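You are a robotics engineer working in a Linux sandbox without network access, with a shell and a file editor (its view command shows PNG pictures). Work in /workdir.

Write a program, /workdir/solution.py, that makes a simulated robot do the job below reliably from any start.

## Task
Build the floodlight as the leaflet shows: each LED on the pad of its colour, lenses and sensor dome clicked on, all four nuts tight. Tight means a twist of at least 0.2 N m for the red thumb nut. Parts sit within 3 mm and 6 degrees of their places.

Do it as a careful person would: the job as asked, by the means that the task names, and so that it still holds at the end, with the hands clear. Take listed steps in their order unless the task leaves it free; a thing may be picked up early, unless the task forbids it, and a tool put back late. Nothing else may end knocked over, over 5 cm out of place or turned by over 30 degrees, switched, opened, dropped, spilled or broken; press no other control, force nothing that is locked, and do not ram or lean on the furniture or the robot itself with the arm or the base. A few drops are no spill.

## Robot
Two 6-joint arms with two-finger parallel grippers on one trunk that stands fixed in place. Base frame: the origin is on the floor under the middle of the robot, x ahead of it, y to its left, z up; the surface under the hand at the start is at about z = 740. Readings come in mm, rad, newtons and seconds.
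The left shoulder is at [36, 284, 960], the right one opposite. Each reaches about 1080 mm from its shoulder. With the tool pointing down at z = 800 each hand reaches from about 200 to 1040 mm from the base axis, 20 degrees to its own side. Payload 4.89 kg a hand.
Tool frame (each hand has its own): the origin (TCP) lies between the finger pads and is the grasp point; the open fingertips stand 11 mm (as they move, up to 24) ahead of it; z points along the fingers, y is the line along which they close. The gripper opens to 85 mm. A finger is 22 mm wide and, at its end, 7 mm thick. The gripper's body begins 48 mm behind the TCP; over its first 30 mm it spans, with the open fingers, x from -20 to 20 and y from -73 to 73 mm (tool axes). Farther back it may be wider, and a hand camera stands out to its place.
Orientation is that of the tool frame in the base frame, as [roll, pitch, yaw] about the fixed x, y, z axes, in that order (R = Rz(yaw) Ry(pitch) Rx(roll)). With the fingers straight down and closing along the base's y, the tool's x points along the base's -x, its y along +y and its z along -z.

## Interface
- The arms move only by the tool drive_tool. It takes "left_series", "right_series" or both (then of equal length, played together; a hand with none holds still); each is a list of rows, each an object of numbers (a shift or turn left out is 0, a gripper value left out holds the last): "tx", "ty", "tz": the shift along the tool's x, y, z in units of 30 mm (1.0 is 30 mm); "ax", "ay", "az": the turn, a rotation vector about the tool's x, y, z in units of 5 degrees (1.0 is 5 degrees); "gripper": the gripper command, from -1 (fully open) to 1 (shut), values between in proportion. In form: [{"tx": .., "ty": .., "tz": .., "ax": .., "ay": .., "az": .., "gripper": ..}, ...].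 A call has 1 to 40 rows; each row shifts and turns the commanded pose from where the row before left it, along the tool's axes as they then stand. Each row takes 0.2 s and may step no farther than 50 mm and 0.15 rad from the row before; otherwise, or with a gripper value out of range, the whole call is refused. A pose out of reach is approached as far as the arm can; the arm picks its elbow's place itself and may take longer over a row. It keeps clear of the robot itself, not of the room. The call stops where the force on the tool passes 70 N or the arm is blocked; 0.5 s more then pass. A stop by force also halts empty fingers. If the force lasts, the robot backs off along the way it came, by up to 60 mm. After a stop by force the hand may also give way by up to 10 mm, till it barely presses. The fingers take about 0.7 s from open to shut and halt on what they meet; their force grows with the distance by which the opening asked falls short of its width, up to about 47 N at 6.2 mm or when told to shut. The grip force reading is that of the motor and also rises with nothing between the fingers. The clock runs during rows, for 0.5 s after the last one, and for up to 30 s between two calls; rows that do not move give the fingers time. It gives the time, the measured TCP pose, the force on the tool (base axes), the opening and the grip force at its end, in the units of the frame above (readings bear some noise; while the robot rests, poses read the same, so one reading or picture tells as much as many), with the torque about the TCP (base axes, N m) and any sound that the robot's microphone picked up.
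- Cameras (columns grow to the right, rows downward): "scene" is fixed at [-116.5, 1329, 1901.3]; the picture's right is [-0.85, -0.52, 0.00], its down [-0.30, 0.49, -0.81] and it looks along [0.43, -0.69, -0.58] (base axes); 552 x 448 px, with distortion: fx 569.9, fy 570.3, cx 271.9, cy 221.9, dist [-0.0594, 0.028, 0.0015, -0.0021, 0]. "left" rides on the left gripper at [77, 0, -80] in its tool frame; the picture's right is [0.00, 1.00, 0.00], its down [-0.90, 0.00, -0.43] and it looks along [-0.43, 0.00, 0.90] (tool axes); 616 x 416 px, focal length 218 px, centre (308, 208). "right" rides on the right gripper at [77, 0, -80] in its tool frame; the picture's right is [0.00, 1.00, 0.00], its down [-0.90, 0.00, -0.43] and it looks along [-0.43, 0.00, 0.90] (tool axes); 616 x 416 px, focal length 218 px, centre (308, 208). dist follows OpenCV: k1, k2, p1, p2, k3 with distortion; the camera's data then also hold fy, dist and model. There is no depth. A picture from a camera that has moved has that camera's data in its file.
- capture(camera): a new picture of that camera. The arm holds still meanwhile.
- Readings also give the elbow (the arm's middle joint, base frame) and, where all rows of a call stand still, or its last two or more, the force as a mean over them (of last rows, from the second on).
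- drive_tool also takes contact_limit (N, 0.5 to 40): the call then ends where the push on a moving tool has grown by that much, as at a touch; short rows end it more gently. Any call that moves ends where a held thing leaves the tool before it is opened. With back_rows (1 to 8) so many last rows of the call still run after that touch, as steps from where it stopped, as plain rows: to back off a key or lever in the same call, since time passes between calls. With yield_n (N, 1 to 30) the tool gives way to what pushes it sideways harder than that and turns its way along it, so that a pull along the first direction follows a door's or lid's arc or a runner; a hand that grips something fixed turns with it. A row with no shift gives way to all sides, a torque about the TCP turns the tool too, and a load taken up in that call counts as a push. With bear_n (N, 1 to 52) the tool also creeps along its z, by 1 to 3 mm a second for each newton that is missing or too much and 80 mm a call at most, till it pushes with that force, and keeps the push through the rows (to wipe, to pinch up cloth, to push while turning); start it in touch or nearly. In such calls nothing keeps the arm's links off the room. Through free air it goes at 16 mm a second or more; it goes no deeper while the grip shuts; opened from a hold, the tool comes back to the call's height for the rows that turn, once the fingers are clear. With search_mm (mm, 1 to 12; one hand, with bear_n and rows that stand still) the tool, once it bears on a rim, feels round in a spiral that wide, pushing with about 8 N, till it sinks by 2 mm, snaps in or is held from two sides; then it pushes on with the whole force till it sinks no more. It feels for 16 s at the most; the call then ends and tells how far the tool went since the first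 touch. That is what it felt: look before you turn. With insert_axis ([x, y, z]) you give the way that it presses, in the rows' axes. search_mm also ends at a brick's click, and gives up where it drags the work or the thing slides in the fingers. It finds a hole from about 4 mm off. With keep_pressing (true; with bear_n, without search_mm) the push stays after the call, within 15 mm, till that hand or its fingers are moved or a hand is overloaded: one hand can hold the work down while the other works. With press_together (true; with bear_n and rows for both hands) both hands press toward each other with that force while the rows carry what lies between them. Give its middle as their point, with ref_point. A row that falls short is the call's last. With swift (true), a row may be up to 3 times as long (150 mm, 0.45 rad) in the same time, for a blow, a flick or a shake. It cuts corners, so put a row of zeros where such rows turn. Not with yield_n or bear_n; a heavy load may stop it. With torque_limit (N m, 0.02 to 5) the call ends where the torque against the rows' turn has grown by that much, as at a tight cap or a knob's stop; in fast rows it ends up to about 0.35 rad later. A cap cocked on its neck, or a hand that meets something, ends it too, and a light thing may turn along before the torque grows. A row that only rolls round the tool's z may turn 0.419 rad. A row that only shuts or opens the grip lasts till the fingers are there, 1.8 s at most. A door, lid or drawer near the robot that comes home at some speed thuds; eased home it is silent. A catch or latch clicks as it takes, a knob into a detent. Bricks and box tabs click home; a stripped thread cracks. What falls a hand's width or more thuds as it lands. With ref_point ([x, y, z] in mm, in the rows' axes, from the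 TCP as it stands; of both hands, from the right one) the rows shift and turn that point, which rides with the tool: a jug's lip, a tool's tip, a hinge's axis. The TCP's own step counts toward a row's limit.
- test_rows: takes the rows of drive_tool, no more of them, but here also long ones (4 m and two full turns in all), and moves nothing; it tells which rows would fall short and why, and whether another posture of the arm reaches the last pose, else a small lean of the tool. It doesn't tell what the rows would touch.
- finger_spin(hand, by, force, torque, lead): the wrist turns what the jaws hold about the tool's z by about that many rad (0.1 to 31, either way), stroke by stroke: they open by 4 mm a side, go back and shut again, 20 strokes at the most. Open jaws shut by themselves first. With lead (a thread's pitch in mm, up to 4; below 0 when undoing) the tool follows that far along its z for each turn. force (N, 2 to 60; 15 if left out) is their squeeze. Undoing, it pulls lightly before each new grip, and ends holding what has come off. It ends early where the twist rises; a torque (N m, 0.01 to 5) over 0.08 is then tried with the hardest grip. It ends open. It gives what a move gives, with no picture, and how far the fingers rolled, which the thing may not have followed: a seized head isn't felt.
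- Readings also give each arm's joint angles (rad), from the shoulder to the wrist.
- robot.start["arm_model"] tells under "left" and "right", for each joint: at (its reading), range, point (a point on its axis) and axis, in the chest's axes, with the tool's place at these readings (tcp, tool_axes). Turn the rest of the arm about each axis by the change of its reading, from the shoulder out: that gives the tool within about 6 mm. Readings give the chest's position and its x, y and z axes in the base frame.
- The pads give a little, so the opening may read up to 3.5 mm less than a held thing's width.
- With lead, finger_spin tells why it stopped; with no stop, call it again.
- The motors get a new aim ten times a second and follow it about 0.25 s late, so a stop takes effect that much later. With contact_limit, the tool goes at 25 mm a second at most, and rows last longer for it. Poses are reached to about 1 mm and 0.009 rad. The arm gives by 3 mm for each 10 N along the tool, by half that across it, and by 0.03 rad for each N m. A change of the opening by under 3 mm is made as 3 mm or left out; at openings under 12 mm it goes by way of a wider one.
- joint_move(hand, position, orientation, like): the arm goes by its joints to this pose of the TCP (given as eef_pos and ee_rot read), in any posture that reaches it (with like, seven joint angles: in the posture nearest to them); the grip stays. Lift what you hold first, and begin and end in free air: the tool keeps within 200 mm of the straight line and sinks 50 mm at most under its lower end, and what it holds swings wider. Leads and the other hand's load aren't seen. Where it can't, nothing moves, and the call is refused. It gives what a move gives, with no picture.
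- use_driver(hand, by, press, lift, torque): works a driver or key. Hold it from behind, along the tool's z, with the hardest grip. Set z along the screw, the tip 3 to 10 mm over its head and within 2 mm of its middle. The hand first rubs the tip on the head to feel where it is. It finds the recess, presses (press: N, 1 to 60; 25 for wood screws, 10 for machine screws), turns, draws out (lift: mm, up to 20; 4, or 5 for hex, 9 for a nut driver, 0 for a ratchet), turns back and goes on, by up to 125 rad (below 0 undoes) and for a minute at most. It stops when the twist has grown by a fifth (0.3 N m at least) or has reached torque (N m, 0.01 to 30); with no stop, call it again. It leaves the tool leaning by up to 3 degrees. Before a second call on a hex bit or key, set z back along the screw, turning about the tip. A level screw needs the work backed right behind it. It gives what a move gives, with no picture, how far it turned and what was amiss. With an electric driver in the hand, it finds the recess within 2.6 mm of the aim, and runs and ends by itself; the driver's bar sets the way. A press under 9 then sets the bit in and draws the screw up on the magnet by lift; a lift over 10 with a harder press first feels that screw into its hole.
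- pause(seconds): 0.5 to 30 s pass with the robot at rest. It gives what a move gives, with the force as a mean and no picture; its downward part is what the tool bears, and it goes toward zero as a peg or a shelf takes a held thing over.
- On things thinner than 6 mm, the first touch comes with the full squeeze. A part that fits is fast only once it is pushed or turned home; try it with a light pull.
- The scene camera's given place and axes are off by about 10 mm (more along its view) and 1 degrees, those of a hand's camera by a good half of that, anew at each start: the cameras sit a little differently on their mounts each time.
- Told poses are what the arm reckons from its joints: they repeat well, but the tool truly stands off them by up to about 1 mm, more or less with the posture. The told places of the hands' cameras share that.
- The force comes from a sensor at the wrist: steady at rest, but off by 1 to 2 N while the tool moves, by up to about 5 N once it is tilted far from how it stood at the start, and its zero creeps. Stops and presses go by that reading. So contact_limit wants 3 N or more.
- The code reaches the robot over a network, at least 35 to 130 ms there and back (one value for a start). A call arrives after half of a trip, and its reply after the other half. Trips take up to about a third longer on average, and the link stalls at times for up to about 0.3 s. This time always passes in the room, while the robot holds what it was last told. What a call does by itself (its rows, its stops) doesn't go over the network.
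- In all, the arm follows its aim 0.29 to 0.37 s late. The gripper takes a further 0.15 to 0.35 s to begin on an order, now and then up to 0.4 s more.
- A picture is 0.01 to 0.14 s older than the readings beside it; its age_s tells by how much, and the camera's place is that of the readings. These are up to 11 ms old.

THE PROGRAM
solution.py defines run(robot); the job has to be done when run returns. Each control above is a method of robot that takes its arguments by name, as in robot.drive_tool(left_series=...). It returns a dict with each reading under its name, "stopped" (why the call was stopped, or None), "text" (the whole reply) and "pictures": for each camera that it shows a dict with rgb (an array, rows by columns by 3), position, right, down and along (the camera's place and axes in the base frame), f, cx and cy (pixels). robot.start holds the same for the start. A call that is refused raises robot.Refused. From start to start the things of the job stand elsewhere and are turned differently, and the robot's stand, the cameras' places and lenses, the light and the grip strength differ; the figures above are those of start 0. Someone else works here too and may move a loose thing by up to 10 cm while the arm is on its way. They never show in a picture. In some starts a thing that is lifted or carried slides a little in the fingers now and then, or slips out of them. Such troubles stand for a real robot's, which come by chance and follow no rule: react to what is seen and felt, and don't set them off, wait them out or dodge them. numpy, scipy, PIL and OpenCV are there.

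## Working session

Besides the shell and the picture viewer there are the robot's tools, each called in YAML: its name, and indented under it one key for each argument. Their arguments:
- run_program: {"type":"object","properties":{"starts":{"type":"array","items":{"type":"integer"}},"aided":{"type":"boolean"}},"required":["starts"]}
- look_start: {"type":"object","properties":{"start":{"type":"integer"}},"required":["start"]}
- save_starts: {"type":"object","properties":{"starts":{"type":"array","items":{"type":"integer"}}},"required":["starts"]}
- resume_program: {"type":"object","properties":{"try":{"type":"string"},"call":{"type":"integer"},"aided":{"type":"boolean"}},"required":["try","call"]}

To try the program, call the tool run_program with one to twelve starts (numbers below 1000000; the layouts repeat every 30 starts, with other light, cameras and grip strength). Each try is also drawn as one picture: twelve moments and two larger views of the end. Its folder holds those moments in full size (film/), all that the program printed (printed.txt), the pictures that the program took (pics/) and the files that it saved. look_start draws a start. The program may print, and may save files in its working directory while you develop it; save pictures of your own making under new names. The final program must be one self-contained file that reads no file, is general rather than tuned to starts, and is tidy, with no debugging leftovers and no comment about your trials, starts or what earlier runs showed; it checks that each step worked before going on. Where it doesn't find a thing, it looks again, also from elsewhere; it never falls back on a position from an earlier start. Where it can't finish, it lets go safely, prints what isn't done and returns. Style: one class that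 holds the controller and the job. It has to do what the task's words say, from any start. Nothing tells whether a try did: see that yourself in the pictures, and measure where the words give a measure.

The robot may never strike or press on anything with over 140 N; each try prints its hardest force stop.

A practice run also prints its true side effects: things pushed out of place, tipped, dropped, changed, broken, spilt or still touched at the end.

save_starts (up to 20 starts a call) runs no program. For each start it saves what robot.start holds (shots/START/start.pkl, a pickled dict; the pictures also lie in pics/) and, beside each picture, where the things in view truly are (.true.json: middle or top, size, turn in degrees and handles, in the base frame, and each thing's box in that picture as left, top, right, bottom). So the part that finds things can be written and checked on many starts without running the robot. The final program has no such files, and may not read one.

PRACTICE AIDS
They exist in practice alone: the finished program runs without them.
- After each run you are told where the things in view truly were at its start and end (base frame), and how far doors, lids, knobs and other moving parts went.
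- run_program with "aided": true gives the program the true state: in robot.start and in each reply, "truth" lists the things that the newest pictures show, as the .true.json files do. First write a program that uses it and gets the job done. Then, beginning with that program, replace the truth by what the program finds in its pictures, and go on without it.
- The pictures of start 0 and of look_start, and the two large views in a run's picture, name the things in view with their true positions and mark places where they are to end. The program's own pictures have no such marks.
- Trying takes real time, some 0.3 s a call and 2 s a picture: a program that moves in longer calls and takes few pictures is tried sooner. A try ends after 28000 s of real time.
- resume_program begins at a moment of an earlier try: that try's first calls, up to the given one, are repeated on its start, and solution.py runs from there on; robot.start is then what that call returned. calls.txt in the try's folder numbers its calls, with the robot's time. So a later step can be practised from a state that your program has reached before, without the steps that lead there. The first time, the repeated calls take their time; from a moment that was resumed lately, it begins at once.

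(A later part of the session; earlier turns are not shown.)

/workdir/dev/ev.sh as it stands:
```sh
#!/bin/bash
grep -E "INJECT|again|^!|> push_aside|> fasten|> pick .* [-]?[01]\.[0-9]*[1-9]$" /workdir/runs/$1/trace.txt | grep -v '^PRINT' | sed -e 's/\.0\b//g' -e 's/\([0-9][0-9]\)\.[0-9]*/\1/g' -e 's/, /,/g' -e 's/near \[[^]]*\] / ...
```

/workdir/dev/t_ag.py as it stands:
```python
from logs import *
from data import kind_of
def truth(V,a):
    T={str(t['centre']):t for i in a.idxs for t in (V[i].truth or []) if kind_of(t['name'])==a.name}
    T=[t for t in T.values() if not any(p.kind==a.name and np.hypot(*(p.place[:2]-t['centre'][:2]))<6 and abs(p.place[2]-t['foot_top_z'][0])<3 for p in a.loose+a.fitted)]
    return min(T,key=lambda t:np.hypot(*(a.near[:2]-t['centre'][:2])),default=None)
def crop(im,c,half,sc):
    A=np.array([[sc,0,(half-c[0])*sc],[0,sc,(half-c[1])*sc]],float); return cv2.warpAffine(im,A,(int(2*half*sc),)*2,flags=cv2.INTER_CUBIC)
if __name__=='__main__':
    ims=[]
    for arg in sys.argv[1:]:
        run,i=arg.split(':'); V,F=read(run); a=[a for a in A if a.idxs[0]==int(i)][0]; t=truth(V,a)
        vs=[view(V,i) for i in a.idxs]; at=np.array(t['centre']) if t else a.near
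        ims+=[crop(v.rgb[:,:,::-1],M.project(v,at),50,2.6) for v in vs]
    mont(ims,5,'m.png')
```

run_program:
  starts: [105,106,107,108,111,112,113,114,115,116]
  aided: true

```text
start 105: the program ran to its end; ended at 2079 s after 867 calls; force stops 0; side effects: none; picture: runs/024_start105/film.png
truly, at the start (base frame, mm): warm flood led middle [431.0, 104.0, 746.0], turned 11.0 degrees; flood reflector middle [615.0, 205.0, 756.0], turned 176.0 degrees; cool flood led middle [545.0, 213.0, 746.0], turned -96.0 degrees; flood reflector middle [767.0, 367.0, 756.0], turned -67.0 degrees; warm flood led middle [509.0, 5.0, 746.0], turned 94.0 degrees; flood reflector middle [589.0, 354.0, 756.0], turned -18.0 degrees; cool flood led middle [486.0, -86.0, 746.0], turned 111.0 degrees; flood reflector middle [344.0, 116.0, 756.0], turned 132.0 degrees; floodlight shell middle [741.0, 223.0, 763.0], turned -90.0 degrees; floodlight front middle [661.0, -198.0, 748.0], turned 16.0 degrees; flood lens middle [508.0, -237.0, 745.0], turned 89.0 degrees; red thumb nut middle [597.0, 143.0, 747.0], turned -29.0 degrees; flood lens middle [389.0, -193.0, 745.0], turned -112.0 degrees; red thumb nut middle [579.0, 273.0, 747.0], turned 145.0 degrees; flood lens middle [504.0, 86.0, 745.0], turned -20.0 degrees; red thumb nut middle [651.0, -468.0, 747.0], turned 5.0 degrees
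truly, at the end (base frame, mm): flood reflector middle [685.0, -21.0, 791.0], turned -176.0 degrees; flood reflector middle [614.0, 51.0, 791.0], turned -74.0 degrees; flood reflector middle [615.0, -22.0, 791.0], turned -26.0 degrees; flood reflector middle [686.0, 51.0, 791.0], turned 163.0 degrees; floodlight shell middle [650.0, 15.0, 793.0], turned -90.0 degrees; floodlight front middle [650.0, 14.0, 824.0], turned 0.0 degrees; flood lens middle [686.0, 51.0, 810.0], turned 82.0 degrees; red thumb nut middle [718.0, -53.0, 827.0], turned -121.0 degrees; flood lens middle [615.0, -22.0, 810.0], turned -125.0 degrees; red thumb nut middle [718.0, 83.0, 827.0], turned 121.0 degrees; flood lens middle [685.0, -21.0, 810.0], turned -57.0 degrees; red thumb nut middle [582.0, -53.0, 827.0], turned 34.0 degrees; flood lens middle [614.0, 51.0, 810.0], turned 43.0 degrees; red thumb nut middle [582.0, 83.0, 827.0], turned 178.0 degrees; sensor dome middle [650.0, 14.0, 832.0], turned 96.0 degrees
The floodlight is built.
calls 867 sim 2079 s real 2736 s retries 5

start 106: the program ran to its end; ended at 2074 s after 826 calls; force stops 0; side effects: none; picture: runs/024_start106/film.png
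truly, at the start (base frame, mm): warm flood led middle [826.0, -39.0, 746.0], turned 112.0 degrees; flood reflector middle [838.0, 390.0, 756.0], turned -111.0 degrees; cool flood led middle [513.0, -60.0, 746.0], turned 14.0 degrees; flood reflector middle [550.0, 366.0, 756.0], turned 159.0 degrees; warm flood led middle [598.0, -333.0, 746.0], turned 127.0 degrees; flood reflector middle [367.0, 127.0, 756.0], turned 149.0 degrees; cool flood led middle [646.0, 98.0, 746.0], turned -111.0 degrees; flood reflector middle [529.0, 129.0, 756.0], turned -32.0 degrees; floodlight shell middle [787.0, 165.0, 763.0], turned -87.0 degrees; floodlight front middle [770.0, -254.0, 748.0], turned -93.0 degrees; flood lens middle [927.0, -321.0, 745.0], turned 159.0 degrees; red thumb nut middle [673.0, 376.0, 747.0], turned 145.0 degrees; flood lens middle [402.0, -235.0, 745.0], turned -63.0 degrees; red thumb nut middle [614.0, 207.0, 747.0], turned 39.0 degrees; flood lens middle [714.0, -505.0, 745.0], turned -8.0 degrees; red thumb nut middle [626.0, -514.0, 747.0], turned 162.0 degrees
truly, at the end (base frame, mm): flood reflector middle [663.0, 0.0, 791.0], turned -118.0 degrees; cool flood led middle [736.0, 2.0, 776.0], turned 0.0 degrees; flood reflector middle [664.0, -72.0, 791.0], turned 152.0 degrees; warm flood led middle [663.0, 1.0, 776.0], turned 90.0 degrees; flood reflector middle [737.0, 2.0, 791.0], turned 171.0 degrees; cool flood led middle [664.0, -71.0, 776.0], turned -180.0 degrees; flood reflector middle [736.0, -72.0, 791.0], turned -70.0 degrees; floodlight shell middle [700.0, -35.0, 793.0], turned -90.0 degrees; floodlight front middle [700.0, -34.0, 824.0], turned -90.0 degrees; flood lens middle [664.0, -72.0, 810.0], turned 123.0 degrees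; red thumb nut middle [632.0, -103.0, 827.0], turned 120.0 degrees; flood lens middle [737.0, 2.0, 810.0], turned -70.0 degrees; red thumb nut middle [768.0, -103.0, 827.0], turned 30.0 degrees; flood lens middle [663.0, 0.0, 810.0], turned 67.0 degrees; red thumb nut middle [768.0, 33.0, 827.0], turned -149.0 degrees; flood lens middle [736.0, -72.0, 810.0], turned 133.0 degrees
The floodlight is built.
calls 826 sim 2074 s real 2817 s retries 6

start 107: the program ran to its end; ended at 1725 s after 861 calls; force stops 0; side effects: none; picture: runs/024_start107/film.png
truly, at the start (base frame, mm): warm flood led middle [757.0, -248.0, 746.0], turned 67.0 degrees; flood reflector middle [724.0, 110.0, 756.0], turned 147.0 degrees; cool flood led middle [587.0, -101.0, 746.0], turned -83.0 degrees; flood reflector middle [489.0, 179.0, 756.0], turned -87.0 degrees; warm flood led middle [933.0, 96.0, 746.0], turned 145.0 degrees; flood reflector middle [732.0, 401.0, 756.0], turned 178.0 degrees; cool flood led middle [494.0, -284.0, 746.0], turned 81.0 degrees; flood reflector middle [578.0, 103.0, 756.0], turned -65.0 degrees; floodlight shell middle [902.0, 317.0, 763.0], turned -21.0 degrees; floodlight front middle [889.0, -286.0, 748.0], turned -87.0 degrees; flood lens middle [680.0, -166.0, 745.0], turned 96.0 degrees; red thumb nut middle [941.0, -6.0, 747.0], turned 136.0 degrees; flood lens middle [900.0, -513.0, 745.0], turned 28.0 degrees; red thumb nut middle [670.0, 195.0, 747.0], turned 43.0 degrees; flood lens middle [613.0, -426.0, 745.0], turned 8.0 degrees; red thumb nut middle [770.0, -429.0, 747.0], turned 116.0 degrees
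truly, at the end (base frame, mm): warm flood led middle [836.0, -71.0, 776.0], turned 90.0 degrees; flood reflector middle [836.0, -70.0, 791.0], turned 109.0 degrees; cool flood led middle [836.0, 1.0, 776.0], turned -90.0 degrees; flood reflector middle [764.0, -71.0, 791.0], turned -73.0 degrees; warm flood led middle [764.0, 1.0, 776.0], turned -90.0 degrees; flood reflector middle [764.0, 2.0, 791.0], turned 171.0 degrees; cool flood led middle [764.0, -71.0, 776.0], turned 90.0 degrees; flood reflector middle [836.0, 0.0, 791.0], turned -102.0 degrees; floodlight shell middle [800.0, -35.0, 793.0], turned -90.0 degrees; floodlight front middle [829.0, -171.0, 796.0], turned -95.0 degrees; flood lens middle [836.0, -70.0, 810.0], turned 89.0 degrees; red thumb nut middle [853.0, 105.0, 747.0], turned 151.0 degrees; flood lens middle [764.0, 2.0, 810.0], turned 80.0 degrees; red thumb nut middle [670.0, 195.0, 747.0], turned 43.0 degrees; flood lens middle [764.0, -71.0, 810.0], turned 23.0 degrees; red thumb nut middle [770.0, -429.0, 747.0], turned 116.0 degrees
Stopped: the step failed each time. Not fitted: front, nut, nut, nut, nut, dome.
calls 861 sim 1725 s real 1643 s retries 15

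start 108: the program ran to its end; ended at 2255 s after 898 calls; force stops 0; side effects: none; picture: runs/024_start108/film.png
truly, at the start (base frame, mm): warm flood led middle [562.0, 10.0, 746.0], turned -64.0 degrees; flood reflector middle [610.0, 184.0, 756.0], turned 5.0 degrees; cool flood led middle [719.0, 246.0, 746.0], turned 57.0 degrees; flood reflector middle [733.0, 331.0, 756.0], turned -127.0 degrees; warm flood led middle [695.0, -221.0, 746.0], turned 32.0 degrees; flood reflector middle [712.0, 144.0, 756.0], turned -77.0 degrees; cool flood led middle [631.0, -169.0, 746.0], turned -79.0 degrees; flood reflector middle [913.0, 345.0, 756.0], turned -54.0 degrees; floodlight shell middle [895.0, 195.0, 763.0], turned -90.0 degrees; floodlight front middle [883.0, -251.0, 748.0], turned -89.0 degrees; flood lens middle [570.0, -357.0, 745.0], turned -151.0 degrees; red thumb nut middle [779.0, 258.0, 747.0], turned 7.0 degrees; flood lens middle [717.0, -494.0, 745.0], turned 99.0 degrees; red thumb nut middle [658.0, 59.0, 747.0], turned -176.0 degrees; flood lens middle [668.0, -385.0, 745.0], turned 156.0 degrees; red thumb nut middle [583.0, -249.0, 747.0], turned 130.0 degrees
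truly, at the end (base frame, mm): warm flood led middle [836.0, -72.0, 776.0], turned -90.0 degrees; flood reflector middle [837.0, 1.0, 791.0], turned 13.0 degrees; cool flood led middle [764.0, -71.0, 776.0], turned 90.0 degrees; flood reflector middle [764.0, -71.0, 791.0], turned -126.0 degrees; warm flood led middle [764.0, 1.0, 776.0], turned 0.0 degrees; flood reflector middle [836.0, -72.0, 791.0], turned -107.0 degrees; cool flood led middle [836.0, 1.0, 776.0], turned -90.0 degrees; flood reflector middle [764.0, 0.0, 791.0], turned -65.0 degrees; floodlight shell middle [800.0, -35.0, 793.0], turned -90.0 degrees; floodlight front middle [800.0, -36.0, 824.0], turned -90.0 degrees; flood lens middle [837.0, 1.0, 810.0], turned -144.0 degrees; red thumb nut middle [868.0, 32.0, 827.0], turned -8.0 degrees; flood lens middle [764.0, 0.0, 810.0], turned 136.0 degrees; red thumb nut middle [868.0, -104.0, 827.0], turned 146.0 degrees; flood lens middle [836.0, -72.0, 810.0], turned 164.0 degrees; red thumb nut middle [732.0, -104.0, 827.0], turned 106.0 degrees
The floodlight is built.
calls 898 sim 2255 s real 2928 s retries 3

start 111: the program ran to its end; ended at 3493 s after 1807 calls; force stops 0; side effects: none; picture: runs/024_start111/film.png
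truly, at the start (base frame, mm): warm flood led middle [676.0, -125.0, 746.0], turned -145.0 degrees; flood reflector middle [533.0, 255.0, 756.0], turned 70.0 degrees; cool flood led middle [606.0, 352.0, 746.0], turned 176.0 degrees; flood reflector middle [600.0, 109.0, 756.0], turned -12.0 degrees; warm flood led middle [554.0, -102.0, 746.0], turned 18.0 degrees; flood reflector middle [850.0, 146.0, 756.0], turned 7.0 degrees; cool flood led middle [555.0, -264.0, 746.0], turned -46.0 degrees; flood reflector middle [816.0, 453.0, 756.0], turned 161.0 degrees; floodlight shell middle [824.0, 285.0, 763.0], turned -91.0 degrees; floodlight front middle [845.0, -215.0, 748.0], turned -90.0 degrees; flood lens middle [892.0, -81.0, 745.0], turned 156.0 degrees; red thumb nut middle [475.0, 160.0, 747.0], turned 120.0 degrees; flood lens middle [654.0, -409.0, 745.0], turned -5.0 degrees; red thumb nut middle [662.0, 242.0, 747.0], turned 1.0 degrees; flood lens middle [789.0, -368.0, 745.0], turned 70.0 degrees; red thumb nut middle [679.0, -302.0, 747.0], turned 45.0 degrees
truly, at the end (base frame, mm): flood reflector middle [715.0, -21.0, 791.0], turned 70.0 degrees; flood reflector middle [786.0, -20.0, 791.0], turned 3.0 degrees; flood reflector middle [786.0, 51.0, 791.0], turned -29.0 degrees; flood reflector middle [714.0, 51.0, 791.0], turned 147.0 degrees; floodlight shell middle [750.0, 15.0, 793.0], turned -90.0 degrees; floodlight front middle [751.0, 15.0, 824.0], turned -90.0 degrees; flood lens middle [786.0, 51.0, 810.0], turned 142.0 degrees; red thumb nut middle [475.0, 160.0, 747.0], turned 120.0 degrees; flood lens middle [714.0, 51.0, 810.0], turned 12.0 degrees; red thumb nut middle [846.0, 194.0, 753.0], turned -90.0 degrees; flood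 lens middle [715.0, -21.0, 810.0], turned 115.0 degrees; red thumb nut middle [679.0, -302.0, 747.0], turned 45.0 degrees; flood lens middle [786.0, -20.0, 810.0], turned 178.0 degrees; red thumb nut middle [577.0, -186.0, 747.0], turned -144.0 degrees; sensor dome middle [614.0, 3.0, 752.0], turned -9.0 degrees
Stopped: the step failed each time. Not fitted: nut, nut, nut, nut, dome.
calls 1807 sim 3493 s real 2939 s retries 14

start 112: the program ran to its end; ended at 1634 s after 904 calls; force stops 0; side effects: none; picture: runs/024_start112/film.png
truly, at the start (base frame, mm): warm flood led middle [937.0, 46.0, 746.0], turned -131.0 degrees; flood reflector middle [578.0, 126.0, 756.0], turned -157.0 degrees; cool flood led middle [665.0, 53.0, 746.0], turned 56.0 degrees; flood reflector middle [693.0, 154.0, 756.0], turned 117.0 degrees; warm flood led middle [700.0, -276.0, 746.0], turned 61.0 degrees; flood reflector middle [676.0, 249.0, 756.0], turned -82.0 degrees; cool flood led middle [529.0, -302.0, 746.0], turned 24.0 degrees; flood reflector middle [771.0, 442.0, 756.0], turned 33.0 degrees; floodlight shell middle [860.0, 289.0, 763.0], turned -1.0 degrees; floodlight front middle [895.0, -215.0, 748.0], turned -90.0 degrees; flood lens middle [565.0, -91.0, 745.0], turned -135.0 degrees; red thumb nut middle [922.0, 141.0, 747.0], turned 91.0 degrees; flood lens middle [737.0, -199.0, 745.0], turned -165.0 degrees; red thumb nut middle [689.0, 377.0, 747.0], turned 139.0 degrees; flood lens middle [802.0, -445.0, 745.0], turned 140.0 degrees; red thumb nut middle [649.0, -96.0, 747.0], turned 122.0 degrees
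truly, at the end (base frame, mm): flood reflector middle [837.0, 52.0, 791.0], turned 165.0 degrees; flood reflector middle [835.0, -21.0, 791.0], turned 132.0 degrees; flood reflector middle [764.0, -20.0, 791.0], turned -81.0 degrees; flood reflector middle [765.0, 51.0, 791.0], turned 15.0 degrees; floodlight shell middle [800.0, 15.0, 793.0], turned -90.0 degrees; floodlight front middle [801.0, 16.0, 824.0], turned -90.0 degrees; flood lens middle [837.0, 52.0, 810.0], turned -158.0 degrees; red thumb nut middle [922.0, 141.0, 747.0], turned 91.0 degrees; flood lens middle [835.0, -21.0, 810.0], turned -172.0 degrees; red thumb nut middle [689.0, 377.0, 747.0], turned 139.0 degrees; flood lens middle [765.0, 51.0, 810.0], turned -145.0 degrees; red thumb nut middle [919.0, -573.0, 753.0], turned -77.0 degrees; flood lens middle [764.0, -20.0, 810.0], turned 77.0 degrees; red thumb nut middle [761.0, -335.0, 747.0], turned -5.0 degrees; sensor dome middle [568.0, 244.0, 752.0], turned -174.0 degrees
Stopped: the step failed each time. Not fitted: nut, nut, nut, nut, dome.
calls 904 sim 1634 s real 1508 s retries 11

start 113: the program ran to its end; ended at 2844 s after 1209 calls; force stops 0; side effects: none; picture: runs/024_start113/film.png
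truly, at the start (base frame, mm): warm flood led middle [711.0, -138.0, 746.0], turned -23.0 degrees; flood reflector middle [757.0, 439.0, 756.0], turned 11.0 degrees; cool flood led middle [805.0, 159.0, 746.0], turned 116.0 degrees; flood reflector middle [708.0, 141.0, 756.0], turned 99.0 degrees; warm flood led middle [592.0, -165.0, 746.0], turned -177.0 degrees; flood reflector middle [769.0, 286.0, 756.0], turned 76.0 degrees; cool flood led middle [773.0, -167.0, 746.0], turned -110.0 degrees; flood reflector middle [1050.0, 345.0, 756.0], turned 150.0 degrees; floodlight shell middle [945.0, 195.0, 763.0], turned -90.0 degrees; floodlight front middle [922.0, -257.0, 748.0], turned -82.0 degrees; flood lens middle [1017.0, -471.0, 745.0], turned -18.0 degrees; red thumb nut middle [870.0, 320.0, 747.0], turned -111.0 degrees; flood lens middle [816.0, -405.0, 745.0], turned -78.0 degrees; red thumb nut middle [552.0, 207.0, 747.0], turned 50.0 degrees; flood lens middle [675.0, -35.0, 745.0], turned 33.0 degrees; red thumb nut middle [917.0, -414.0, 747.0], turned -96.0 degrees
truly, at the end (base frame, mm): warm flood led middle [770.0, 0.0, 776.0], turned -90.0 degrees; flood reflector middle [769.0, -72.0, 791.0], turned -4.0 degrees; cool flood led middle [842.0, 0.0, 776.0], turned 90.0 degrees; flood reflector middle [842.0, -71.0, 791.0], turned 69.0 degrees; warm flood led middle [842.0, -72.0, 776.0], turned 180.0 degrees; flood reflector middle [842.0, 0.0, 791.0], turned 73.0 degrees; cool flood led middle [770.0, -72.0, 776.0], turned 90.0 degrees; flood reflector middle [770.0, 1.0, 791.0], turned 138.0 degrees; floodlight shell middle [805.0, -35.0, 793.0], turned -90.0 degrees; floodlight front middle [805.0, -36.0, 824.0], turned -90.0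 degrees; flood lens middle [770.0, 1.0, 810.0], turned 56.0 degrees; red thumb nut middle [737.0, -104.0, 827.0], turned -128.0 degrees; flood lens middle [769.0, -72.0, 810.0], turned -133.0 degrees; red thumb nut middle [874.0, 32.0, 827.0], turned 35.0 degrees; flood lens middle [842.0, -71.0, 810.0], turned 11.0 degrees; red thumb nut middle [738.0, 32.0, 827.0], turned -106.0 degrees
The floodlight is built.
calls 1209 sim 2844 s real 3266 s retries 9

start 114: the program ran to its end; ended at 2196 s after 857 calls; force stops 0; side effects: none; picture: runs/024_start114/film.png
truly, at the start (base frame, mm): warm flood led middle [685.0, 194.0, 746.0], turned -86.0 degrees; flood reflector middle [691.0, 282.0, 756.0], turned -144.0 degrees; cool flood led middle [729.0, -139.0, 746.0], turned 167.0 degrees; flood reflector middle [770.0, 238.0, 756.0], turned 6.0 degrees; warm flood led middle [616.0, -205.0, 746.0], turned 71.0 degrees; flood reflector middle [895.0, 390.0, 756.0], turned 75.0 degrees; cool flood led middle [720.0, 49.0, 746.0], turned 155.0 degrees; flood reflector middle [602.0, 37.0, 756.0], turned -14.0 degrees; floodlight shell middle [918.0, 213.0, 763.0], turned -90.0 degrees; floodlight front middle [945.0, -215.0, 748.0], turned -90.0 degrees; flood lens middle [660.0, -97.0, 745.0], turned -157.0 degrees; red thumb nut middle [809.0, 349.0, 747.0], turned -176.0 degrees; flood lens middle [810.0, -211.0, 745.0], turned -107.0 degrees; red thumb nut middle [697.0, 124.0, 747.0], turned 98.0 degrees; flood lens middle [702.0, -386.0, 745.0], turned -174.0 degrees; red thumb nut middle [826.0, -334.0, 747.0], turned -80.0 degrees
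truly, at the end (base frame, mm): warm flood led middle [849.0, -22.0, 776.0], turned -90.0 degrees; flood reflector middle [777.0, -21.0, 791.0], turned -143.0 degrees; cool flood led middle [849.0, 50.0, 776.0], turned -90.0 degrees; flood reflector middle [850.0, 50.0, 791.0], turned 13.0 degrees; warm flood led middle [777.0, 51.0, 776.0], turned 90.0 degrees; flood reflector middle [777.0, 51.0, 791.0], turned 68.0 degrees; cool flood led middle [777.0, -21.0, 776.0], turned 90.0 degrees; flood reflector middle [849.0, -22.0, 791.0], turned -44.0 degrees; floodlight shell middle [813.0, 14.0, 793.0], turned -90.0 degrees; floodlight front middle [813.0, 14.0, 824.0], turned -90.0 degrees; flood lens middle [849.0, -22.0, 810.0], turned -128.0 degrees; red thumb nut middle [881.0, 83.0, 827.0], turned -180.0 degrees; flood lens middle [850.0, 50.0, 810.0], turned -54.0 degrees; red thumb nut middle [881.0, -53.0, 827.0], turned 107.0 degrees; flood lens middle [777.0, -21.0, 810.0], turned -166.0 degrees; red thumb nut middle [745.0, -53.0, 827.0], turned -97.0 degrees
The floodlight is built.
calls 857 sim 2196 s real 2837 s retries 5

start 115: the program ran to its end; ended at 476 s after 203 calls; force stops 0; side effects: none; picture: runs/024_start115/film.png
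truly, at the start (base frame, mm): warm flood led middle [513.0, 20.0, 746.0], turned 108.0 degrees; flood reflector middle [718.0, 286.0, 756.0], turned -73.0 degrees; cool flood led middle [584.0, 127.0, 746.0], turned -3.0 degrees; flood reflector middle [646.0, 45.0, 756.0], turned 11.0 degrees; warm flood led middle [931.0, 3.0, 746.0], turned 95.0 degrees; flood reflector middle [638.0, 196.0, 756.0], turned 177.0 degrees; cool flood led middle [672.0, -136.0, 746.0], turned 0.0 degrees; flood reflector middle [855.0, 354.0, 756.0], turned -35.0 degrees; floodlight shell middle [880.0, 178.0, 763.0], turned -89.0 degrees; floodlight front middle [844.0, -262.0, 748.0], turned -134.0 degrees; flood lens middle [670.0, -280.0, 745.0], turned 167.0 degrees; red thumb nut middle [707.0, 418.0, 747.0], turned -150.0 degrees; flood lens middle [773.0, -432.0, 745.0], turned 66.0 degrees; red thumb nut middle [945.0, 55.0, 747.0], turned 7.0 degrees; flood lens middle [618.0, -58.0, 745.0], turned -111.0 degrees; red thumb nut middle [906.0, -497.0, 747.0], turned 17.0 degrees
truly, at the end (base frame, mm): warm flood led middle [513.0, 20.0, 746.0], turned 108.0 degrees; flood reflector middle [718.0, 286.0, 756.0], turned -73.0 degrees; cool flood led middle [584.0, 127.0, 746.0], turned -3.0 degrees; flood reflector middle [646.0, 45.0, 756.0], turned 11.0 degrees; warm flood led middle [931.0, 3.0, 746.0], turned 95.0 degrees; flood reflector middle [638.0, 196.0, 756.0], turned 177.0 degrees; cool flood led middle [672.0, -136.0, 746.0], turned 0.0 degrees; flood reflector middle [855.0, 354.0, 756.0], turned -35.0 degrees; floodlight shell middle [874.0, 208.0, 763.0], turned -89.0 degrees; floodlight front middle [844.0, -262.0, 748.0], turned -134.0 degrees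; flood lens middle [670.0, -280.0, 745.0], turned 167.0 degrees; red thumb nut middle [707.0, 418.0, 747.0], turned -150.0 degrees; flood lens middle [773.0, -432.0, 745.0], turned 66.0 degrees; red thumb nut middle [905.0, -49.0, 753.0], turned -27.0 degrees; flood lens middle [618.0, -58.0, 745.0], turned -111.0 degrees; red thumb nut middle [899.0, -406.0, 747.0], turned 70.0 degrees
Stopped: the step failed each time. Not fitted: cool, warm, cool, warm, reflector, reflector, reflector, reflector, lens, lens, lens, lens, shell, front, nut, nut, nut, nut, dome.
calls 203 sim 476 s real 443 s retries 10

start 116: the program ran to its end; ended at 3676 s after 1553 calls; force stops 0; side effects: none; picture: runs/024_start116/film.png
truly, at the start (base frame, mm): warm flood led middle [808.0, -124.0, 746.0], turned 161.0 degrees; flood reflector middle [572.0, -8.0, 756.0], turned -98.0 degrees; cool flood led middle [547.0, 158.0, 746.0], turned 96.0 degrees; flood reflector middle [884.0, 509.0, 756.0], turned 122.0 degrees; warm flood led middle [702.0, 153.0, 746.0], turned 115.0 degrees; flood reflector middle [975.0, 420.0, 756.0], turned 148.0 degrees; cool flood led middle [656.0, -178.0, 746.0], turned -84.0 degrees; flood reflector middle [894.0, 415.0, 756.0], turned -106.0 degrees; floodlight shell middle [918.0, 242.0, 763.0], turned -105.0 degrees; floodlight front middle [945.0, -215.0, 748.0], turned -90.0 degrees; flood lens middle [611.0, -331.0, 745.0], turned 125.0 degrees; red thumb nut middle [737.0, 325.0, 747.0], turned -92.0 degrees; flood lens middle [689.0, -17.0, 745.0], turned 150.0 degrees; red thumb nut middle [677.0, 313.0, 747.0], turned -24.0 degrees; flood lens middle [772.0, -200.0, 745.0], turned 115.0 degrees; red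 thumb nut middle [817.0, -454.0, 747.0], turned -121.0 degrees
truly, at the end (base frame, mm): warm flood led middle [849.0, -21.0, 776.0], turned -180.0 degrees; flood reflector middle [849.0, -20.0, 791.0], turned -68.0 degrees; cool flood led middle [849.0, 51.0, 776.0], turned 90.0 degrees; flood reflector middle [777.0, -21.0, 791.0], turned -173.0 degrees; warm flood led middle [777.0, 52.0, 776.0], turned -180.0 degrees; flood reflector middle [778.0, 54.0, 794.0], turned 147.0 degrees; cool flood led middle [777.0, -21.0, 776.0], turned -90.0 degrees; flood reflector middle [850.0, 52.0, 791.0], turned -113.0 degrees; floodlight shell middle [918.0, 242.0, 763.0], turned -105.0 degrees; floodlight front middle [945.0, -215.0, 748.0], turned -90.0 degrees; flood lens middle [611.0, -331.0, 745.0], turned 125.0 degrees; red thumb nut middle [737.0, 325.0, 747.0], turned -92.0 degrees; flood lens middle [689.0, -17.0, 745.0], turned 150.0 degrees; red thumb nut middle [677.0, 313.0, 747.0], turned -24.0 degrees; flood lens middle [772.0, -200.0, 745.0], turned 115.0 degrees; red thumb nut middle [809.0, -405.0, 747.0], turned -90.0 degrees
Stopped: the step failed each time. Not fitted: reflector, lens, lens, lens, lens, shell, front, nut, nut, nut, nut, dome.
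calls 1553 sim 3676 s real 3026 s retries 12
```

```bash
cd /workdir/dev && for r in 115 112 107; do echo == $r; ./ev.sh 024_start$r 130 | head -34; done
```

```text
== 115
INJECT nut
! feel nut slip
again 26 nut -> 898,-406,740,0,upright,45 TRUE 899,-406,747,0 3s
INJECT nut
! put_down nut slip
again 33 nut -> 905,-48,752,90,stray,26 TRUE 905,-49,753,90 4s
again 38 nut -> 905,-49,752,90,stray,22 TRUE 905,-49,753,90 3s
> push_aside nut,905,-49,752
! make_room no hand can take nut part
again 43 nut -> 905,-49,752,90,stray,21 TRUE 905,-49,753,90 3s
> push_aside nut,905,-49,752
! make_room no hand can take nut part
again 48 nut -> 905,-49,752,90,stray,22 TRUE 905,-49,753,90 4s
> push_aside nut,905,-49,752
! make_room no hand can take nut part
again 53 nut -> 905,-49,752,90,stray,22 TRUE 905,-49,753,90 4s
> push_aside nut,905,-49,752
! make_room no hand can take nut part
again 58 nut -> 905,-49,752,90,stray,22 TRUE 905,-49,753,90 3s
> push_aside nut,905,-49,752
! make_room no hand can take nut part
again 63 nut -> 905,-49,752,90,stray,22 TRUE 905,-49,753,90 4s
> push_aside nut,905,-49,752
! make_room no hand can take nut part
again 68 nut -> 905,-49,752,90,stray,22 TRUE 905,-49,753,90 4s
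> push_aside nut,905,-49,752
! make_room no hand can take nut part
again 73 nut -> 905,-49,752,90,stray,22 TRUE 905,-49,753,90 3s
> push_aside nut,905,-49,752
! make_room no hand can take nut part
== 112
! pick shell is not where it was
again 92 shell -> 833,296,740,0,upright,80 TRUE 833,296,763,0 4s
INJECT nut
! set_in nut slip
again 111 nut -> 841,-111,740,0,upright,18 TRUE 843,-112,747,0 3s
again 116 nut -> 842,-112,740,0,upright,37 TRUE 843,-112,747,0 4s
INJECT nut
! set_in nut slip
again 124 nut -> 851,-200,740,0,upright,44 TRUE 852,-201,747,0 4s
INJECT nut
! set_in nut slip
again 133 nut -> 867,-140,740,0,upright,44 TRUE 868,-141,747,0 4s
INJECT nut
! set_in nut slip
again 142 nut -> 856,-48,910,141,stray,0 TRUE 919,-573,753,90 2s
again 159 nut -> 915,-569,752,31,stray,3 TRUE 919,-573,753,90 2s
again 165 nut -> 858,-50,905,105,stray,0 TRUE 919,-573,753,90 2s
again 183 nut -> 859,-44,909,132,stray,0 TRUE 919,-573,753,90 2s
again 200 nut -> 918,-572,752,90,stray,3 TRUE 919,-573,753,90 2s
again 206 nut -> 856,-55,900,57,stray,0 TRUE 919,-573,753,90 2s
again 223 nut -> 918,-574,749,43,stray,3 TRUE 919,-573,753,90 2s
== 107
INJECT warm
! feel warm slip
INJECT warm
! feel warm slip
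INJECT shell
! set_in shell slip
again 96 shell -> 800,157,781,13,stray,67 TRUE 801,157,781,13 4s
again 101 shell -> 800,157,781,13,stray,65 TRUE 801,157,781,13 4s
again 107 shell -> 838,330,740,0,upright,77 TRUE 838,331,763,0 4s
INJECT shell
! feel shell slip
again 117 shell -> 803,-41,797,4,stray,30 TRUE 802,-41,799,3 4s
again 123 shell -> 522,13,740,0,upright,68 TRUE 521,14,763,0 4s
INJECT front
! set_in front slip
again 137 front -> 829,-170,795,34,stray,28 TRUE 829,-170,796,35 8s
again 142 front -> 829,-170,795,35,stray,40 TRUE 829,-170,796,35 8s
! pick fingers met something on way to front part
again 147 front -> 829,-170,795,35,stray,39 TRUE 829,-170,796,35 7s
! pick fingers met something on way to front part
again 152 front -> 829,-171,795,35,stray,39 TRUE 829,-170,796,34 7s
! pick fingers met something on way to front part
again 157 front -> 829,-170,795,35,stray,39 TRUE 829,-170,796,34 7s
! pick fingers met something on way to front part
again 162 front -> 829,-171,795,35,stray,40 TRUE 829,-170,796,34 8s
! pick fingers met something on way to front part
again 167 front -> 829,-171,795,35,stray,39 TRUE 829,-170,796,34 7s
! pick fingers met something on way to front part
again 172 front -> 829,-171,795,35,stray,39 TRUE 829,-171,796,34 7s
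! pick fingers met something on way to front part
again 177 front -> 829,-171,795,34,stray,39 TRUE 829,-171,796,34 7s
! pick fingers met something on way to front part
again 182 front -> 829,-171,795,35,stray,39 TRUE 829,-171,796,34 8s
! pick fingers met something on way to front part
```

```bash
cd /workdir/dev && for r in 111 116; do echo == $r; ./ev.sh 024_start$r 130 | head -44; done
```

```text
== 111
INJECT warm
! set_in warm slip
again 27 warm -> 731,-144,740,0,upright,64 TRUE 731,-144,746,0 5s
INJECT warm
! feel warm slip
> fasten right lens,786,-21,804 0.708576040660887 0
! set_in lens slip
again 88 lens -> 705,-178,740,0,upright,65 TRUE 705,-178,745,0 6s
! set_in lens slip
again 98 lens -> 714,-152,740,0,upright,69 TRUE 714,-152,745,0 6s
INJECT nut
! set_in nut slip
again 129 nut -> 867,51,747,180,stray,13 TRUE 867,52,747,180 4s
again 134 nut -> 866,51,747,180,stray,20 TRUE 867,52,747,180 3s
again 140 nut -> 845,194,747,180,stray,45 TRUE 846,194,747,180 3s
again 146 nut -> 844,196,752,90,stray,32 TRUE 845,197,753,90 3s
again 152 nut -> 845,194,752,90,stray,31 TRUE 846,195,753,90 3s
again 158 nut -> 844,194,752,90,stray,31 TRUE 845,195,753,90 3s
again 164 nut -> 845,195,752,90,stray,31 TRUE 846,195,753,90 3s
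again 170 nut -> 845,194,752,90,stray,31 TRUE 846,195,753,90 3s
again 176 nut -> 844,194,752,90,stray,32 TRUE 845,194,753,90 3s
again 182 nut -> 845,194,752,90,stray,31 TRUE 846,195,753,90 3s
again 188 nut -> 845,194,752,90,stray,31 TRUE 846,195,753,90 3s
again 194 nut -> 845,195,752,90,stray,32 TRUE 846,195,753,90 3s
again 200 nut -> 844,195,752,90,stray,31 TRUE 845,195,753,90 3s
again 206 nut -> 845,195,752,90,stray,30 TRUE 846,196,753,90 3s
again 212 nut -> 844,194,752,90,stray,32 TRUE 846,195,753,90 3s
again 218 nut -> 845,194,752,90,stray,31 TRUE 846,195,753,90 3s
again 224 nut -> 845,195,752,90,stray,30 TRUE 846,195,753,90 3s
again 230 nut -> 845,194,752,90,stray,32 TRUE 846,195,753,90 3s
again 236 nut -> 845,194,752,90,stray,31 TRUE 846,195,753,90 3s
again 242 nut -> 845,194,752,90,stray,31 TRUE 846,195,753,90 3s
again 248 nut -> 844,194,752,90,stray,31 TRUE 845,195,753,90 3s
again 254 nut -> 845,194,752,90,stray,31 TRUE 846,195,753,90 3s
again 260 nut -> 845,194,752,90,stray,31 TRUE 846,195,753,90 3s
again 266 nut -> 845,194,752,90,stray,32 TRUE 846,195,753,90 3s
again 272 nut -> 845,194,752,90,stray,31 TRUE 846,195,753,90 3s
again 278 nut -> 845,195,752,90,stray,31 TRUE 846,195,753,90 3s
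again 284 nut -> 845,194,752,90,stray,30 TRUE 846,194,753,90 3s
again 290 nut -> 844,195,752,90,stray,31 TRUE 846,195,753,90 3s
again 296 nut -> 845,194,752,90,stray,31 TRUE 846,195,753,90 3s
again 302 nut -> 845,193,752,90,stray,31 TRUE 846,194,753,90 3s
again 308 nut -> 845,194,752,90,stray,31 TRUE 846,195,753,90 3s
again 314 nut -> 845,194,752,90,stray,31 TRUE 846,194,753,90 3s
== 116
INJECT reflector
! set_in reflector slip
again 62 reflector -> 807,338,758,61,stray,20 TRUE 806,339,758,61 6s
again 67 reflector -> 806,338,758,61,stray,20 TRUE 806,339,758,61 6s
again 73 reflector -> 593,414,740,0,upright,39 TRUE 593,414,756,0 7s
INJECT reflector
! feel reflector slip
INJECT reflector
! feel reflector slip
again 96 reflector -> 777,52,795,40,stray,12 TRUE 777,53,794,38 6s
again 113 reflector -> 777,53,794,37,stray,12 TRUE 777,53,794,38 6s
again 118 reflector -> 776,53,793,36,stray,10 TRUE 777,53,794,38 7s
again 123 reflector -> 776,53,794,37,stray,14 TRUE 777,53,794,38 6s
again 128 reflector -> 777,53,795,37,stray,11 TRUE 777,53,794,38 6s
again 133 reflector -> 851,-88,835,116,stray,3 TRUE 777,53,794,38 6s
again 138 reflector -> 846,-94,793,72,stray,4 TRUE 777,53,794,38 6s
again 143 reflector -> 861,-56,797,77,stray,3 TRUE 777,53,794,38 6s
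! pick fingers did not close on reflector part
again 149 reflector -> 778,54,795,35,stray,11 TRUE 778,54,794,37 6s
again 166 reflector -> 778,54,794,36,stray,9 TRUE 778,54,794,37 7s
again 171 reflector -> 777,53,794,37,stray,11 TRUE 778,54,794,37 7s
again 176 reflector -> 777,54,796,33,stray,10 TRUE 778,54,794,37 7s
again 181 reflector -> 861,-58,784,78,stray,4 TRUE 778,54,794,37 7s
again 186 reflector -> 861,-91,780,69,stray,4 TRUE 778,54,794,37 7s
again 191 reflector -> 798,-85,777,131,stray,4 TRUE 778,54,794,37 7s
again 196 reflector -> 862,-58,785,80,stray,7 TRUE 778,54,794,37 7s
again 202 reflector -> 778,53,795,35,stray,10 TRUE 778,54,794,37 7s
again 219 reflector -> 778,53,794,36,stray,12 TRUE 778,54,794,37 6s
again 224 reflector -> 778,53,796,35,stray,10 TRUE 778,54,794,37 6s
again 229 reflector -> 777,54,794,34,stray,9 TRUE 778,54,794,37 6s
again 234 reflector -> 857,-56,785,77,stray,5 TRUE 778,54,794,37 7s
again 239 reflector -> 806,-73,791,128,stray,6 TRUE 778,54,794,37 7s
again 244 reflector -> 837,-87,780,128,stray,3 TRUE 778,54,794,37 6s
again 249 reflector -> 777,53,793,36,stray,13 TRUE 778,54,794,37 7s
again 254 reflector -> 777,54,795,35,stray,10 TRUE 778,54,794,37 6s
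again 260 reflector -> 778,54,795,35,stray,11 TRUE 778,54,794,37 6s
again 277 reflector -> 778,53,794,36,stray,12 TRUE 778,54,794,37 6s
again 282 reflector -> 778,54,795,37,stray,11 TRUE 778,54,794,37 6s
again 287 reflector -> 778,54,795,35,stray,12 TRUE 778,54,794,37 6s
again 292 reflector -> 857,-56,785,77,stray,4 TRUE 778,54,794,37 7s
again 297 reflector -> 869,-58,784,79,stray,4 TRUE 778,54,794,37 6s
again 302 reflector -> 824,129,788,55,stray,3 TRUE 778,54,794,37 6s
again 307 reflector -> 855,-93,782,64,stray,5 TRUE 778,54,794,37 7s
! pick fingers did not close on reflector part
```

```bash
cd /workdir/runs && grep -n -B9 "! pick the fingers did not close" 024_start116/trace.txt | cut -c1-150 | head -22; grep -n -B9 "! pick the fingers met" 024_start107/trace.txt | cut -c1-190 | head -21; grep "> pick" 024_start111/trace.txt | tail -n +15 | head -8; for r in 024_*; do echo -n "$r: $(grep -c INJECT $r/trace.txt)/$(grep -c '^!.*slipped' $r/trace.txt)  "; done; cd ../dev; cat mkcases.py t_show.py t_st.py t_sum.py
```

```text
829-> pick ('left', 'reflector', [776.81, 65.79, 822.7, -1.18, 0.3], 64.0, -0.2, -0.61)
830-  570 1174s r drive_ 24  [429.9, -359.4, 1049.9] F [-0.3, 0.2, 0.0] w 85.1   
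831-  571 1176s l drive_ 1  [430.0, 360.2, 1049.7] F [-0.1, 0.0, 0.2] w 64.0   
832-  572 1180s l drive_ 19  [776.8, 66.0, 877.2] F [0.6, 1.1, -0.3] w 64.0   
833-  573 1182s l drive_ 3 {'contact_limit': 4} [777.3, 65.7, 864.8] F [1.4, 0.5, 0.7] w 64.0   
834-  574 1183s l drive_ 2  [776.9, 65.6, 864.5] F [1.2, 0.3, 0.0] w 64.0   
835-  575 1186s l drive_ 9 {'contact_limit': 4} [776.8, 65.5, 822.6] F [0.9, 1.1, 0.5] w 64.0   
836-  576 1187s l drive_ 1  [776.7, 65.6, 822.7] F [0.5, 0.8, 0.5] w 46.7   
837-  577 1188s l drive_ 1  [776.7, 65.7, 822.7] F [0.7, 0.5, 0.2] w 64.0   
838:! pick the fingers did not close on the reflector part
--
1259-   again 307 reflector near [870.0, -264.0, 754.35] -> ([855.54, -93.86, 782.55], 'tilt 64', 'stray', 5) TRUE [([778.0, 54.0, 794.0], 37)] 7s
1260-> shift_aside . .
1261-> pick ('right', 'reflector', [781.24, 60.7, 823.82, 0.39, 0.0], 64.0, 1.6, 0.47)
1262-  938 2115s r drive_ 1  [915.1, -303.5, 899.5] F [-0.8, 0.4, -0.4] w 64.3   
1263-  939 2120s r drive_ 20  [781.2, 60.3, 874.0] F [-0.3, 0.2, -0.1] w 64.3   
1264-  940 2121s r drive_ 2 {'contact_limit': 4} [781.4, 60.5, 863.8] F [0.0, 0.6, 0.4] w 64.3   
1265-  941 2123s r drive_ 8 {'contact_limit': 4} [782.0, 60.6, 824.0] F [-0.2, 0.7, 0.2] w 64.3   
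1266-  942 2125s r drive_ 1  [782.0, 60.6, 824.0] F [-0.3, 0.8, 0.1] w 47.4   
1267-  943 2126s r drive_ 1  [782.0, 60.6, 824.0] F [-0.2, 0.8, 0.2] w 64.3   
1268:! pick the fingers did not close on the reflector part
--
1078-  715 1334s r drive_ 14  [879.8, -199.5, 884.1] F [0.0, -0.3, -0.3] w 85.1   
1079-   view 146 call 716
1080-   again 142 front near [830.34, -166.22, 788.44] -> ([829.71, -170.72, 795.72], 'tilt 35', 'stray', 40) TRUE [([829.0, -170.0, 796.0], 35)] 8s
1081-> shift_aside . .
1082-> pick ('right', 'front', [829.64, -171.57, 818.16, 1.44, 0.0], 34.0, 6.5, -0.61)
1083-  717 1345s r drive_ 1  [879.8, -199.5, 884.1] F [0.0, -0.3, -0.2] w 33.7   
1084-  718 1348s r drive_ 13  [829.4, -171.4, 884.7] F [-0.3, 0.3, 0.0] w 33.7   
1085-  719 1349s r drive_ 1 {'contact_limit': 4} [829.4, -171.5, 884.7] F [0.1, 0.2, -0.3] w 33.7   
1086-  720 1353s r drive_ 14 {'contact_limit': 4} [829.5, -171.7, 821.3] F [-0.3, -0.1, 0.9] w 33.7 stopped in row 14 (right hand): the force on the tool changed by as mu  
1087:! pick the fingers met something on the way to the front part
--
1100-  731 1379s r drive_ 14  [879.8, -198.8, 883.8] F [0.1, -0.4, 0.1] w 84.8   
1101-   view 151 call 732
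1102-   again 147 front near [830.14, -165.89, 788.73] -> ([829.8, -170.81, 795.61], 'tilt 35', 'stray', 39) TRUE [([829.0, -170.0, 796.0], 35)] 7s
1103-> shift_aside . .
1104-> pick ('right', 'front', [829.73, -171.66, 818.06, 1.44, 0.0], 34.0, 6.6, -0.61)
1105-  733 1389s r drive_ 1  [879.8, -198.8, 883.9] F [0.0, -0.1, 0.3] w 34.0   
1106-  734 1392s r drive_ 13  [829.2, -171.6, 885.3] F [0.0, 0.5, 0.3] w 34.0   
1107-  735 1393s r drive_ 1 {'contact_limit': 4} [829.6, -171.6, 884.3] F [0.0, 0.2, 0.1] w 34.0   
1108-  736 1397s r drive_ 14 {'contact_limit': 4} [829.3, -171.9, 821.1] F [-0.5, 0.0, 1.5] w 34.0 stopped in row 14 (right hand): the force on the tool changed by as mu  
1109:! pick the fingers met something on the way to the front part
> pick ('right', 'lens', [654.14, -409.65, 765.46, -0.26, 0.0], 64.0, 11.0, 0.0)
> pick ('left', 'shell', [822.75, 201.11, 792.28, -0.01, 0.0], 17.0, 11.9, 0.0)
> pick ('right', 'front', [845.01, -215.91, 769.48, 0.13, 0.0], 34.0, 12.0, 0.0)
> pick ('left', 'nut', [661.36, 241.84, 767.73, -0.13, 0.0], 40.0, 12.0, 0.0)
> pick ('left', 'nut', [873.8, 51.67, 766.23, 0.0, 0.0], 40.0, -53.6, -0.0)
> pick ('left', 'nut', [850.42, 203.18, 765.55, 1.05, -0.8], 40.0, -42.4, 1.57)
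> pick ('left', 'nut', [847.36, 196.98, 773.73, 0.0, 0.0], 40.0, -19.9, 0.0)
> pick ('left', 'nut', [847.51, 194.87, 773.73, -0.0, 0.0], 40.0, -20.3, 0.0)
024_start105: 5/5  024_start106: 6/6  024_start107: 5/5  024_start108: 3/3  024_start111: 3/5  024_start112: 4/4  024_start113: 4/9  024_start114: 4/4  024_start115: 2/2  024_start116: 3/3  from t_ag import *
import os
os.makedirs('cases',exist_ok=True)
for run in sys.argv[1:]:
    V,F=read(run)
    for a in A:
        t=truth(V,a)
        pickle.dump((a,{i:V[i] for i in a.idxs},t),open(f'cases/{run.replace("_start","_")}_{a.idxs[0]:03d}_{a.name}.pkl','wb'))
        r=a.res
        print(run[4:],a.idxs[0],a.name,t and (t['centre'],t.get('tilt'),t['foot_top_z']),'res',r and np.round(getattr(r,'middle',r.place)))
from t_ag import *
import os
ims=[]
half=int(sys.argv[1])
for arg in sys.argv[2:]:
    f=glob.glob(f'cases/*{arg.rstrip("!")}*')[0]
    a,V,t=pickle.load(open(f,'rb')); vs=[view(V,i) for i in a.idxs]
    r=pickle.load(open('/tmp/res_'+f[6:],'rb')) if os.path.exists('/tmp/res_'+f[6:]) else None
    at=np.array(t['centre']) if arg.endswith('!') and t else r.middle if r else a.near
    for v in vs:
        c=M.project(v,at); sc=130/half; im=crop(v.rgb[:,:,::-1],c,half,sc)
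        if r:
            for p in M.project(v,M.placed(M.surface(r.kind),r)): cv2.circle(im,tuple(((p-c+half)*sc).round().astype(int).tolist()),1,(0,255,0),-1)
        ims.append(im)
mont(ims,5,'m.png')
from t_ag import *
import time
from multiprocessing import Pool
cv2.setNumThreads(1)
pats=[a for a in sys.argv[1:] if '=' not in a] or ['']
for a in sys.argv[1:]:
    if '=' in a: exec(a,M.__dict__)
NEG=getattr(M,'NEG',None)
FS=M.find_stray
def one(f):
    a,V,t=pickle.load(open(f,'rb')); vs=[view(V,i) for i in a.idxs]; t0=time.process_time()
    if NEG:
        r0=pickle.load(open('/tmp/res_'+f[6:],'rb')); a.loose.append(r0); a.name=NEG; t=None
    K=[]; M.find_stray=lambda *x:K.append((x[2],FS(*x))) or K[0][1]
    M.find_again(vs,a.name,a.near,a.loose+a.fitted,a.room,a.base); spots,r=K[0]
    o=f[6:-4]
    if t: o+=' off %3.0f spot %s T %3s z%3.0f'%(np.hypot(*(a.near[:2]-t['centre'][:2])),min([(int(np.linalg.norm(s-t['centre'])),k) for k,s in enumerate(spots)],default=None),t.get('tilt'),t['centre'][2]-740)
    if r:
        o+=' | tilt %3.0f'%np.degrees(np.arccos(np.clip(r.axes[2,2],-1,1)))+(' d %.1f'%np.linalg.norm(r.middle-t['centre']) if t else ' at %s'%r.middle.round())+' sc %.0f %.0fs'%(r.score,time.process_time()-t0)
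        if not NEG: pickle.dump(r,open('/tmp/res_'+f[6:],'wb'))
    return o
if __name__=='__main__':
    with Pool(2) as p:
        for o in p.imap(one,[f for q in pats for f in sorted(glob.glob(f'cases/*{q}*'))]): print(o,flush=True)
import re,collections,numpy as np
good=collections.defaultdict(list); bad=[]
for l in open('/tmp/all.txt'):
    m=re.match(r'(\S+)_(\w+) off +(\d+) spot (.*) T +(\d+) z *(\d+) \| tilt +(\d+) d (\S+) sc (\S+)',l)
    if not m: bad.append(l.strip()); continue
    n,k,off,spot,T,z,t,d,sc=m.groups()
    if abs(int(T)-int(t))<8 and float(d)<3: good[k,int(T)//25*25].append(int(sc))
    elif int(off)<170: bad.append(re.sub(' +',' ',l.strip()))
    else: good[k,'neg'].append(int(sc))
for k in sorted(good,key=str): print(k,sorted(good[k]))
print('\n'.join(bad))
```

```bash
cd /workdir/dev && export OMP_NUM_THREADS=1 OPENBLAS_NUM_THREADS=1; python mkcases.py 024_start105 024_start106 024_start107 024_start108 024_start111 024_start112 024_start113 024_start114 024_start115 024_start116 > /tmp/mk.txt; cd cases; ls 024_111_* | tail -n +9 | xargs rm; ls 024_115_* | tail -n +4 | xargs rm; ls 024_107_* | tail -n +8 | xargs rm; ls 024_116_* | tail -n +15 | xargs rm; ls | wc -l; cd ..; for r in 105 106 108 113 114; do echo == $r; ./ev.sh 024_start$r 110 | grep -v -e 'upright.*,0 [0-9]*s$' -e INJECT; done; grep -A12 "^> pull_base" ../runs/024_start115/trace.txt | head -5 | cut -c1-150; grep "^> " ../runs/024_start115/trace.txt | head -20
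```

```text
310
== 105
! feel nut slip
> fasten right nut,718,-53,819 6.961200664947228 -8
! set_in nut slip
> fasten left nut,716,81,819 6.461200664947228 -6.3
! feel nut slip
> fasten right nut,582,-54,819 6.66120066494716 -7.6
! set_in nut slip
again 115 nut -> 518,43,746,180,stray,35 TRUE  4s
again 121 nut -> 469,75,746,180,stray,42 TRUE  3s
again 127 nut -> 467,89,752,90,stray,27 TRUE  4s
again 133 nut -> 464,106,739,0,upright,42 TRUE  4s
! set_in dome slip
again 146 dome -> 500,-9.36,739,0,upright,25 TRUE  3s
== 106
! feel cool slip
! set_in warm slip
! feel warm slip
! feel shell slip
! set_in front slip
! feel front slip
> fasten left dome,700,-34,820 0.8918529422670645 1
== 108
! set_in reflector slip
! set_in reflector slip
again 81 reflector -> 740,109,758,61,stray,21 TRUE 741,109,758,61 6s
! feel reflector slip
== 113
! set_in cool slip
again 37 cool -> 811,-189,749,0,stray,56 TRUE 812,-190,749,6 4s
! set_in cool slip
! set_in cool slip
! set_in warm slip
! set_in reflector slip
! set_in lens slip
! set_in lens slip
! put_down lens slip
again 162 lens -> 922,-438,754,26,stray,48 TRUE 923,-439,754,26 6s
> fasten right lens,770,0.24,804 1.6013040837830204 0.3
! set_in nut slip
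again 192 nut -> 802,-370,747,180,stray,46 TRUE  3s
again 197 nut -> 802,-370,747,180,stray,45 TRUE  3s
again 203 nut -> 778,-357,752,90,stray,27 TRUE  3s
again 209 nut -> 764,-374,740,0,upright,42 TRUE  3s
== 114
! pick cool is not where it was
217 420s r drive_ 4 {bear_n: 10,search_mm: 3} 777,50,798 F 0.2,0.1,0.9 w 36 stopped in row 4 right hand: it sa
! feel nut slip
> fasten right nut,880,-54,819 7.077070975360357 -6.5
! set_in nut slip
! set_in nut slip
again 136 nut -> 776,-353,740,0,upright,45 TRUE  3s
again 141 nut -> 776,-353,740,0,upright,45 TRUE  3s
! set_in nut slip
again 149 nut -> 742,-258,740,0,upright,46 TRUE  3s
again 154 nut -> 742,-258,740,0,upright,44 TRUE  3s
> pull_base
> shift_aside . .
> pick ('right', 'nut', [904.22, -491.85, 769.75, -1.18, 0.15], 40.0, 8.4, 0.0)
  57 119s r drive_ 1  [699.4, -40.1, 890.5] F [-1.2, -0.8, -1.2] w 40.5   
  58 124s r drive_ 20  [904.0, -491.6, 820.4] F [-0.6, -0.2, 0.1] w 40.5   
> get_bearings
> calibrate_hand left
> feel left [734.56, -34.6, 793.86, -1.57, 0.0] 8
> calibrate_hand right
> pull_base
> shift_aside . .
> pick ('right', 'nut', [904.22, -491.85, 769.75, -1.18, 0.15], 40.0, 8.4, 0.0)
> put_down right . .
> feel right [890.73, -403.32, 769.5, -0.26, 0.15] 8
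> look_for nut [896.76, -405.03, 748.14]
> shift_aside . .
> pick ('left', 'nut', [939.85, 52.68, 769.57, 0.52, 0.3], 40.0, -4.5, 0.0)
> put_down left . .
> look_for nut [936.02, 101.75, 795.84]
> shift_aside . .
> make_room ('nut', [905.81, -49.6, 752.54]) .
> push_aside ('nut', [905.81, -49.6, 752.54])
> look_for nut [909.08, -43.41, 752.54]
> shift_aside . .
> make_room ('nut', [905.45, -49.41, 752.54]) .
```

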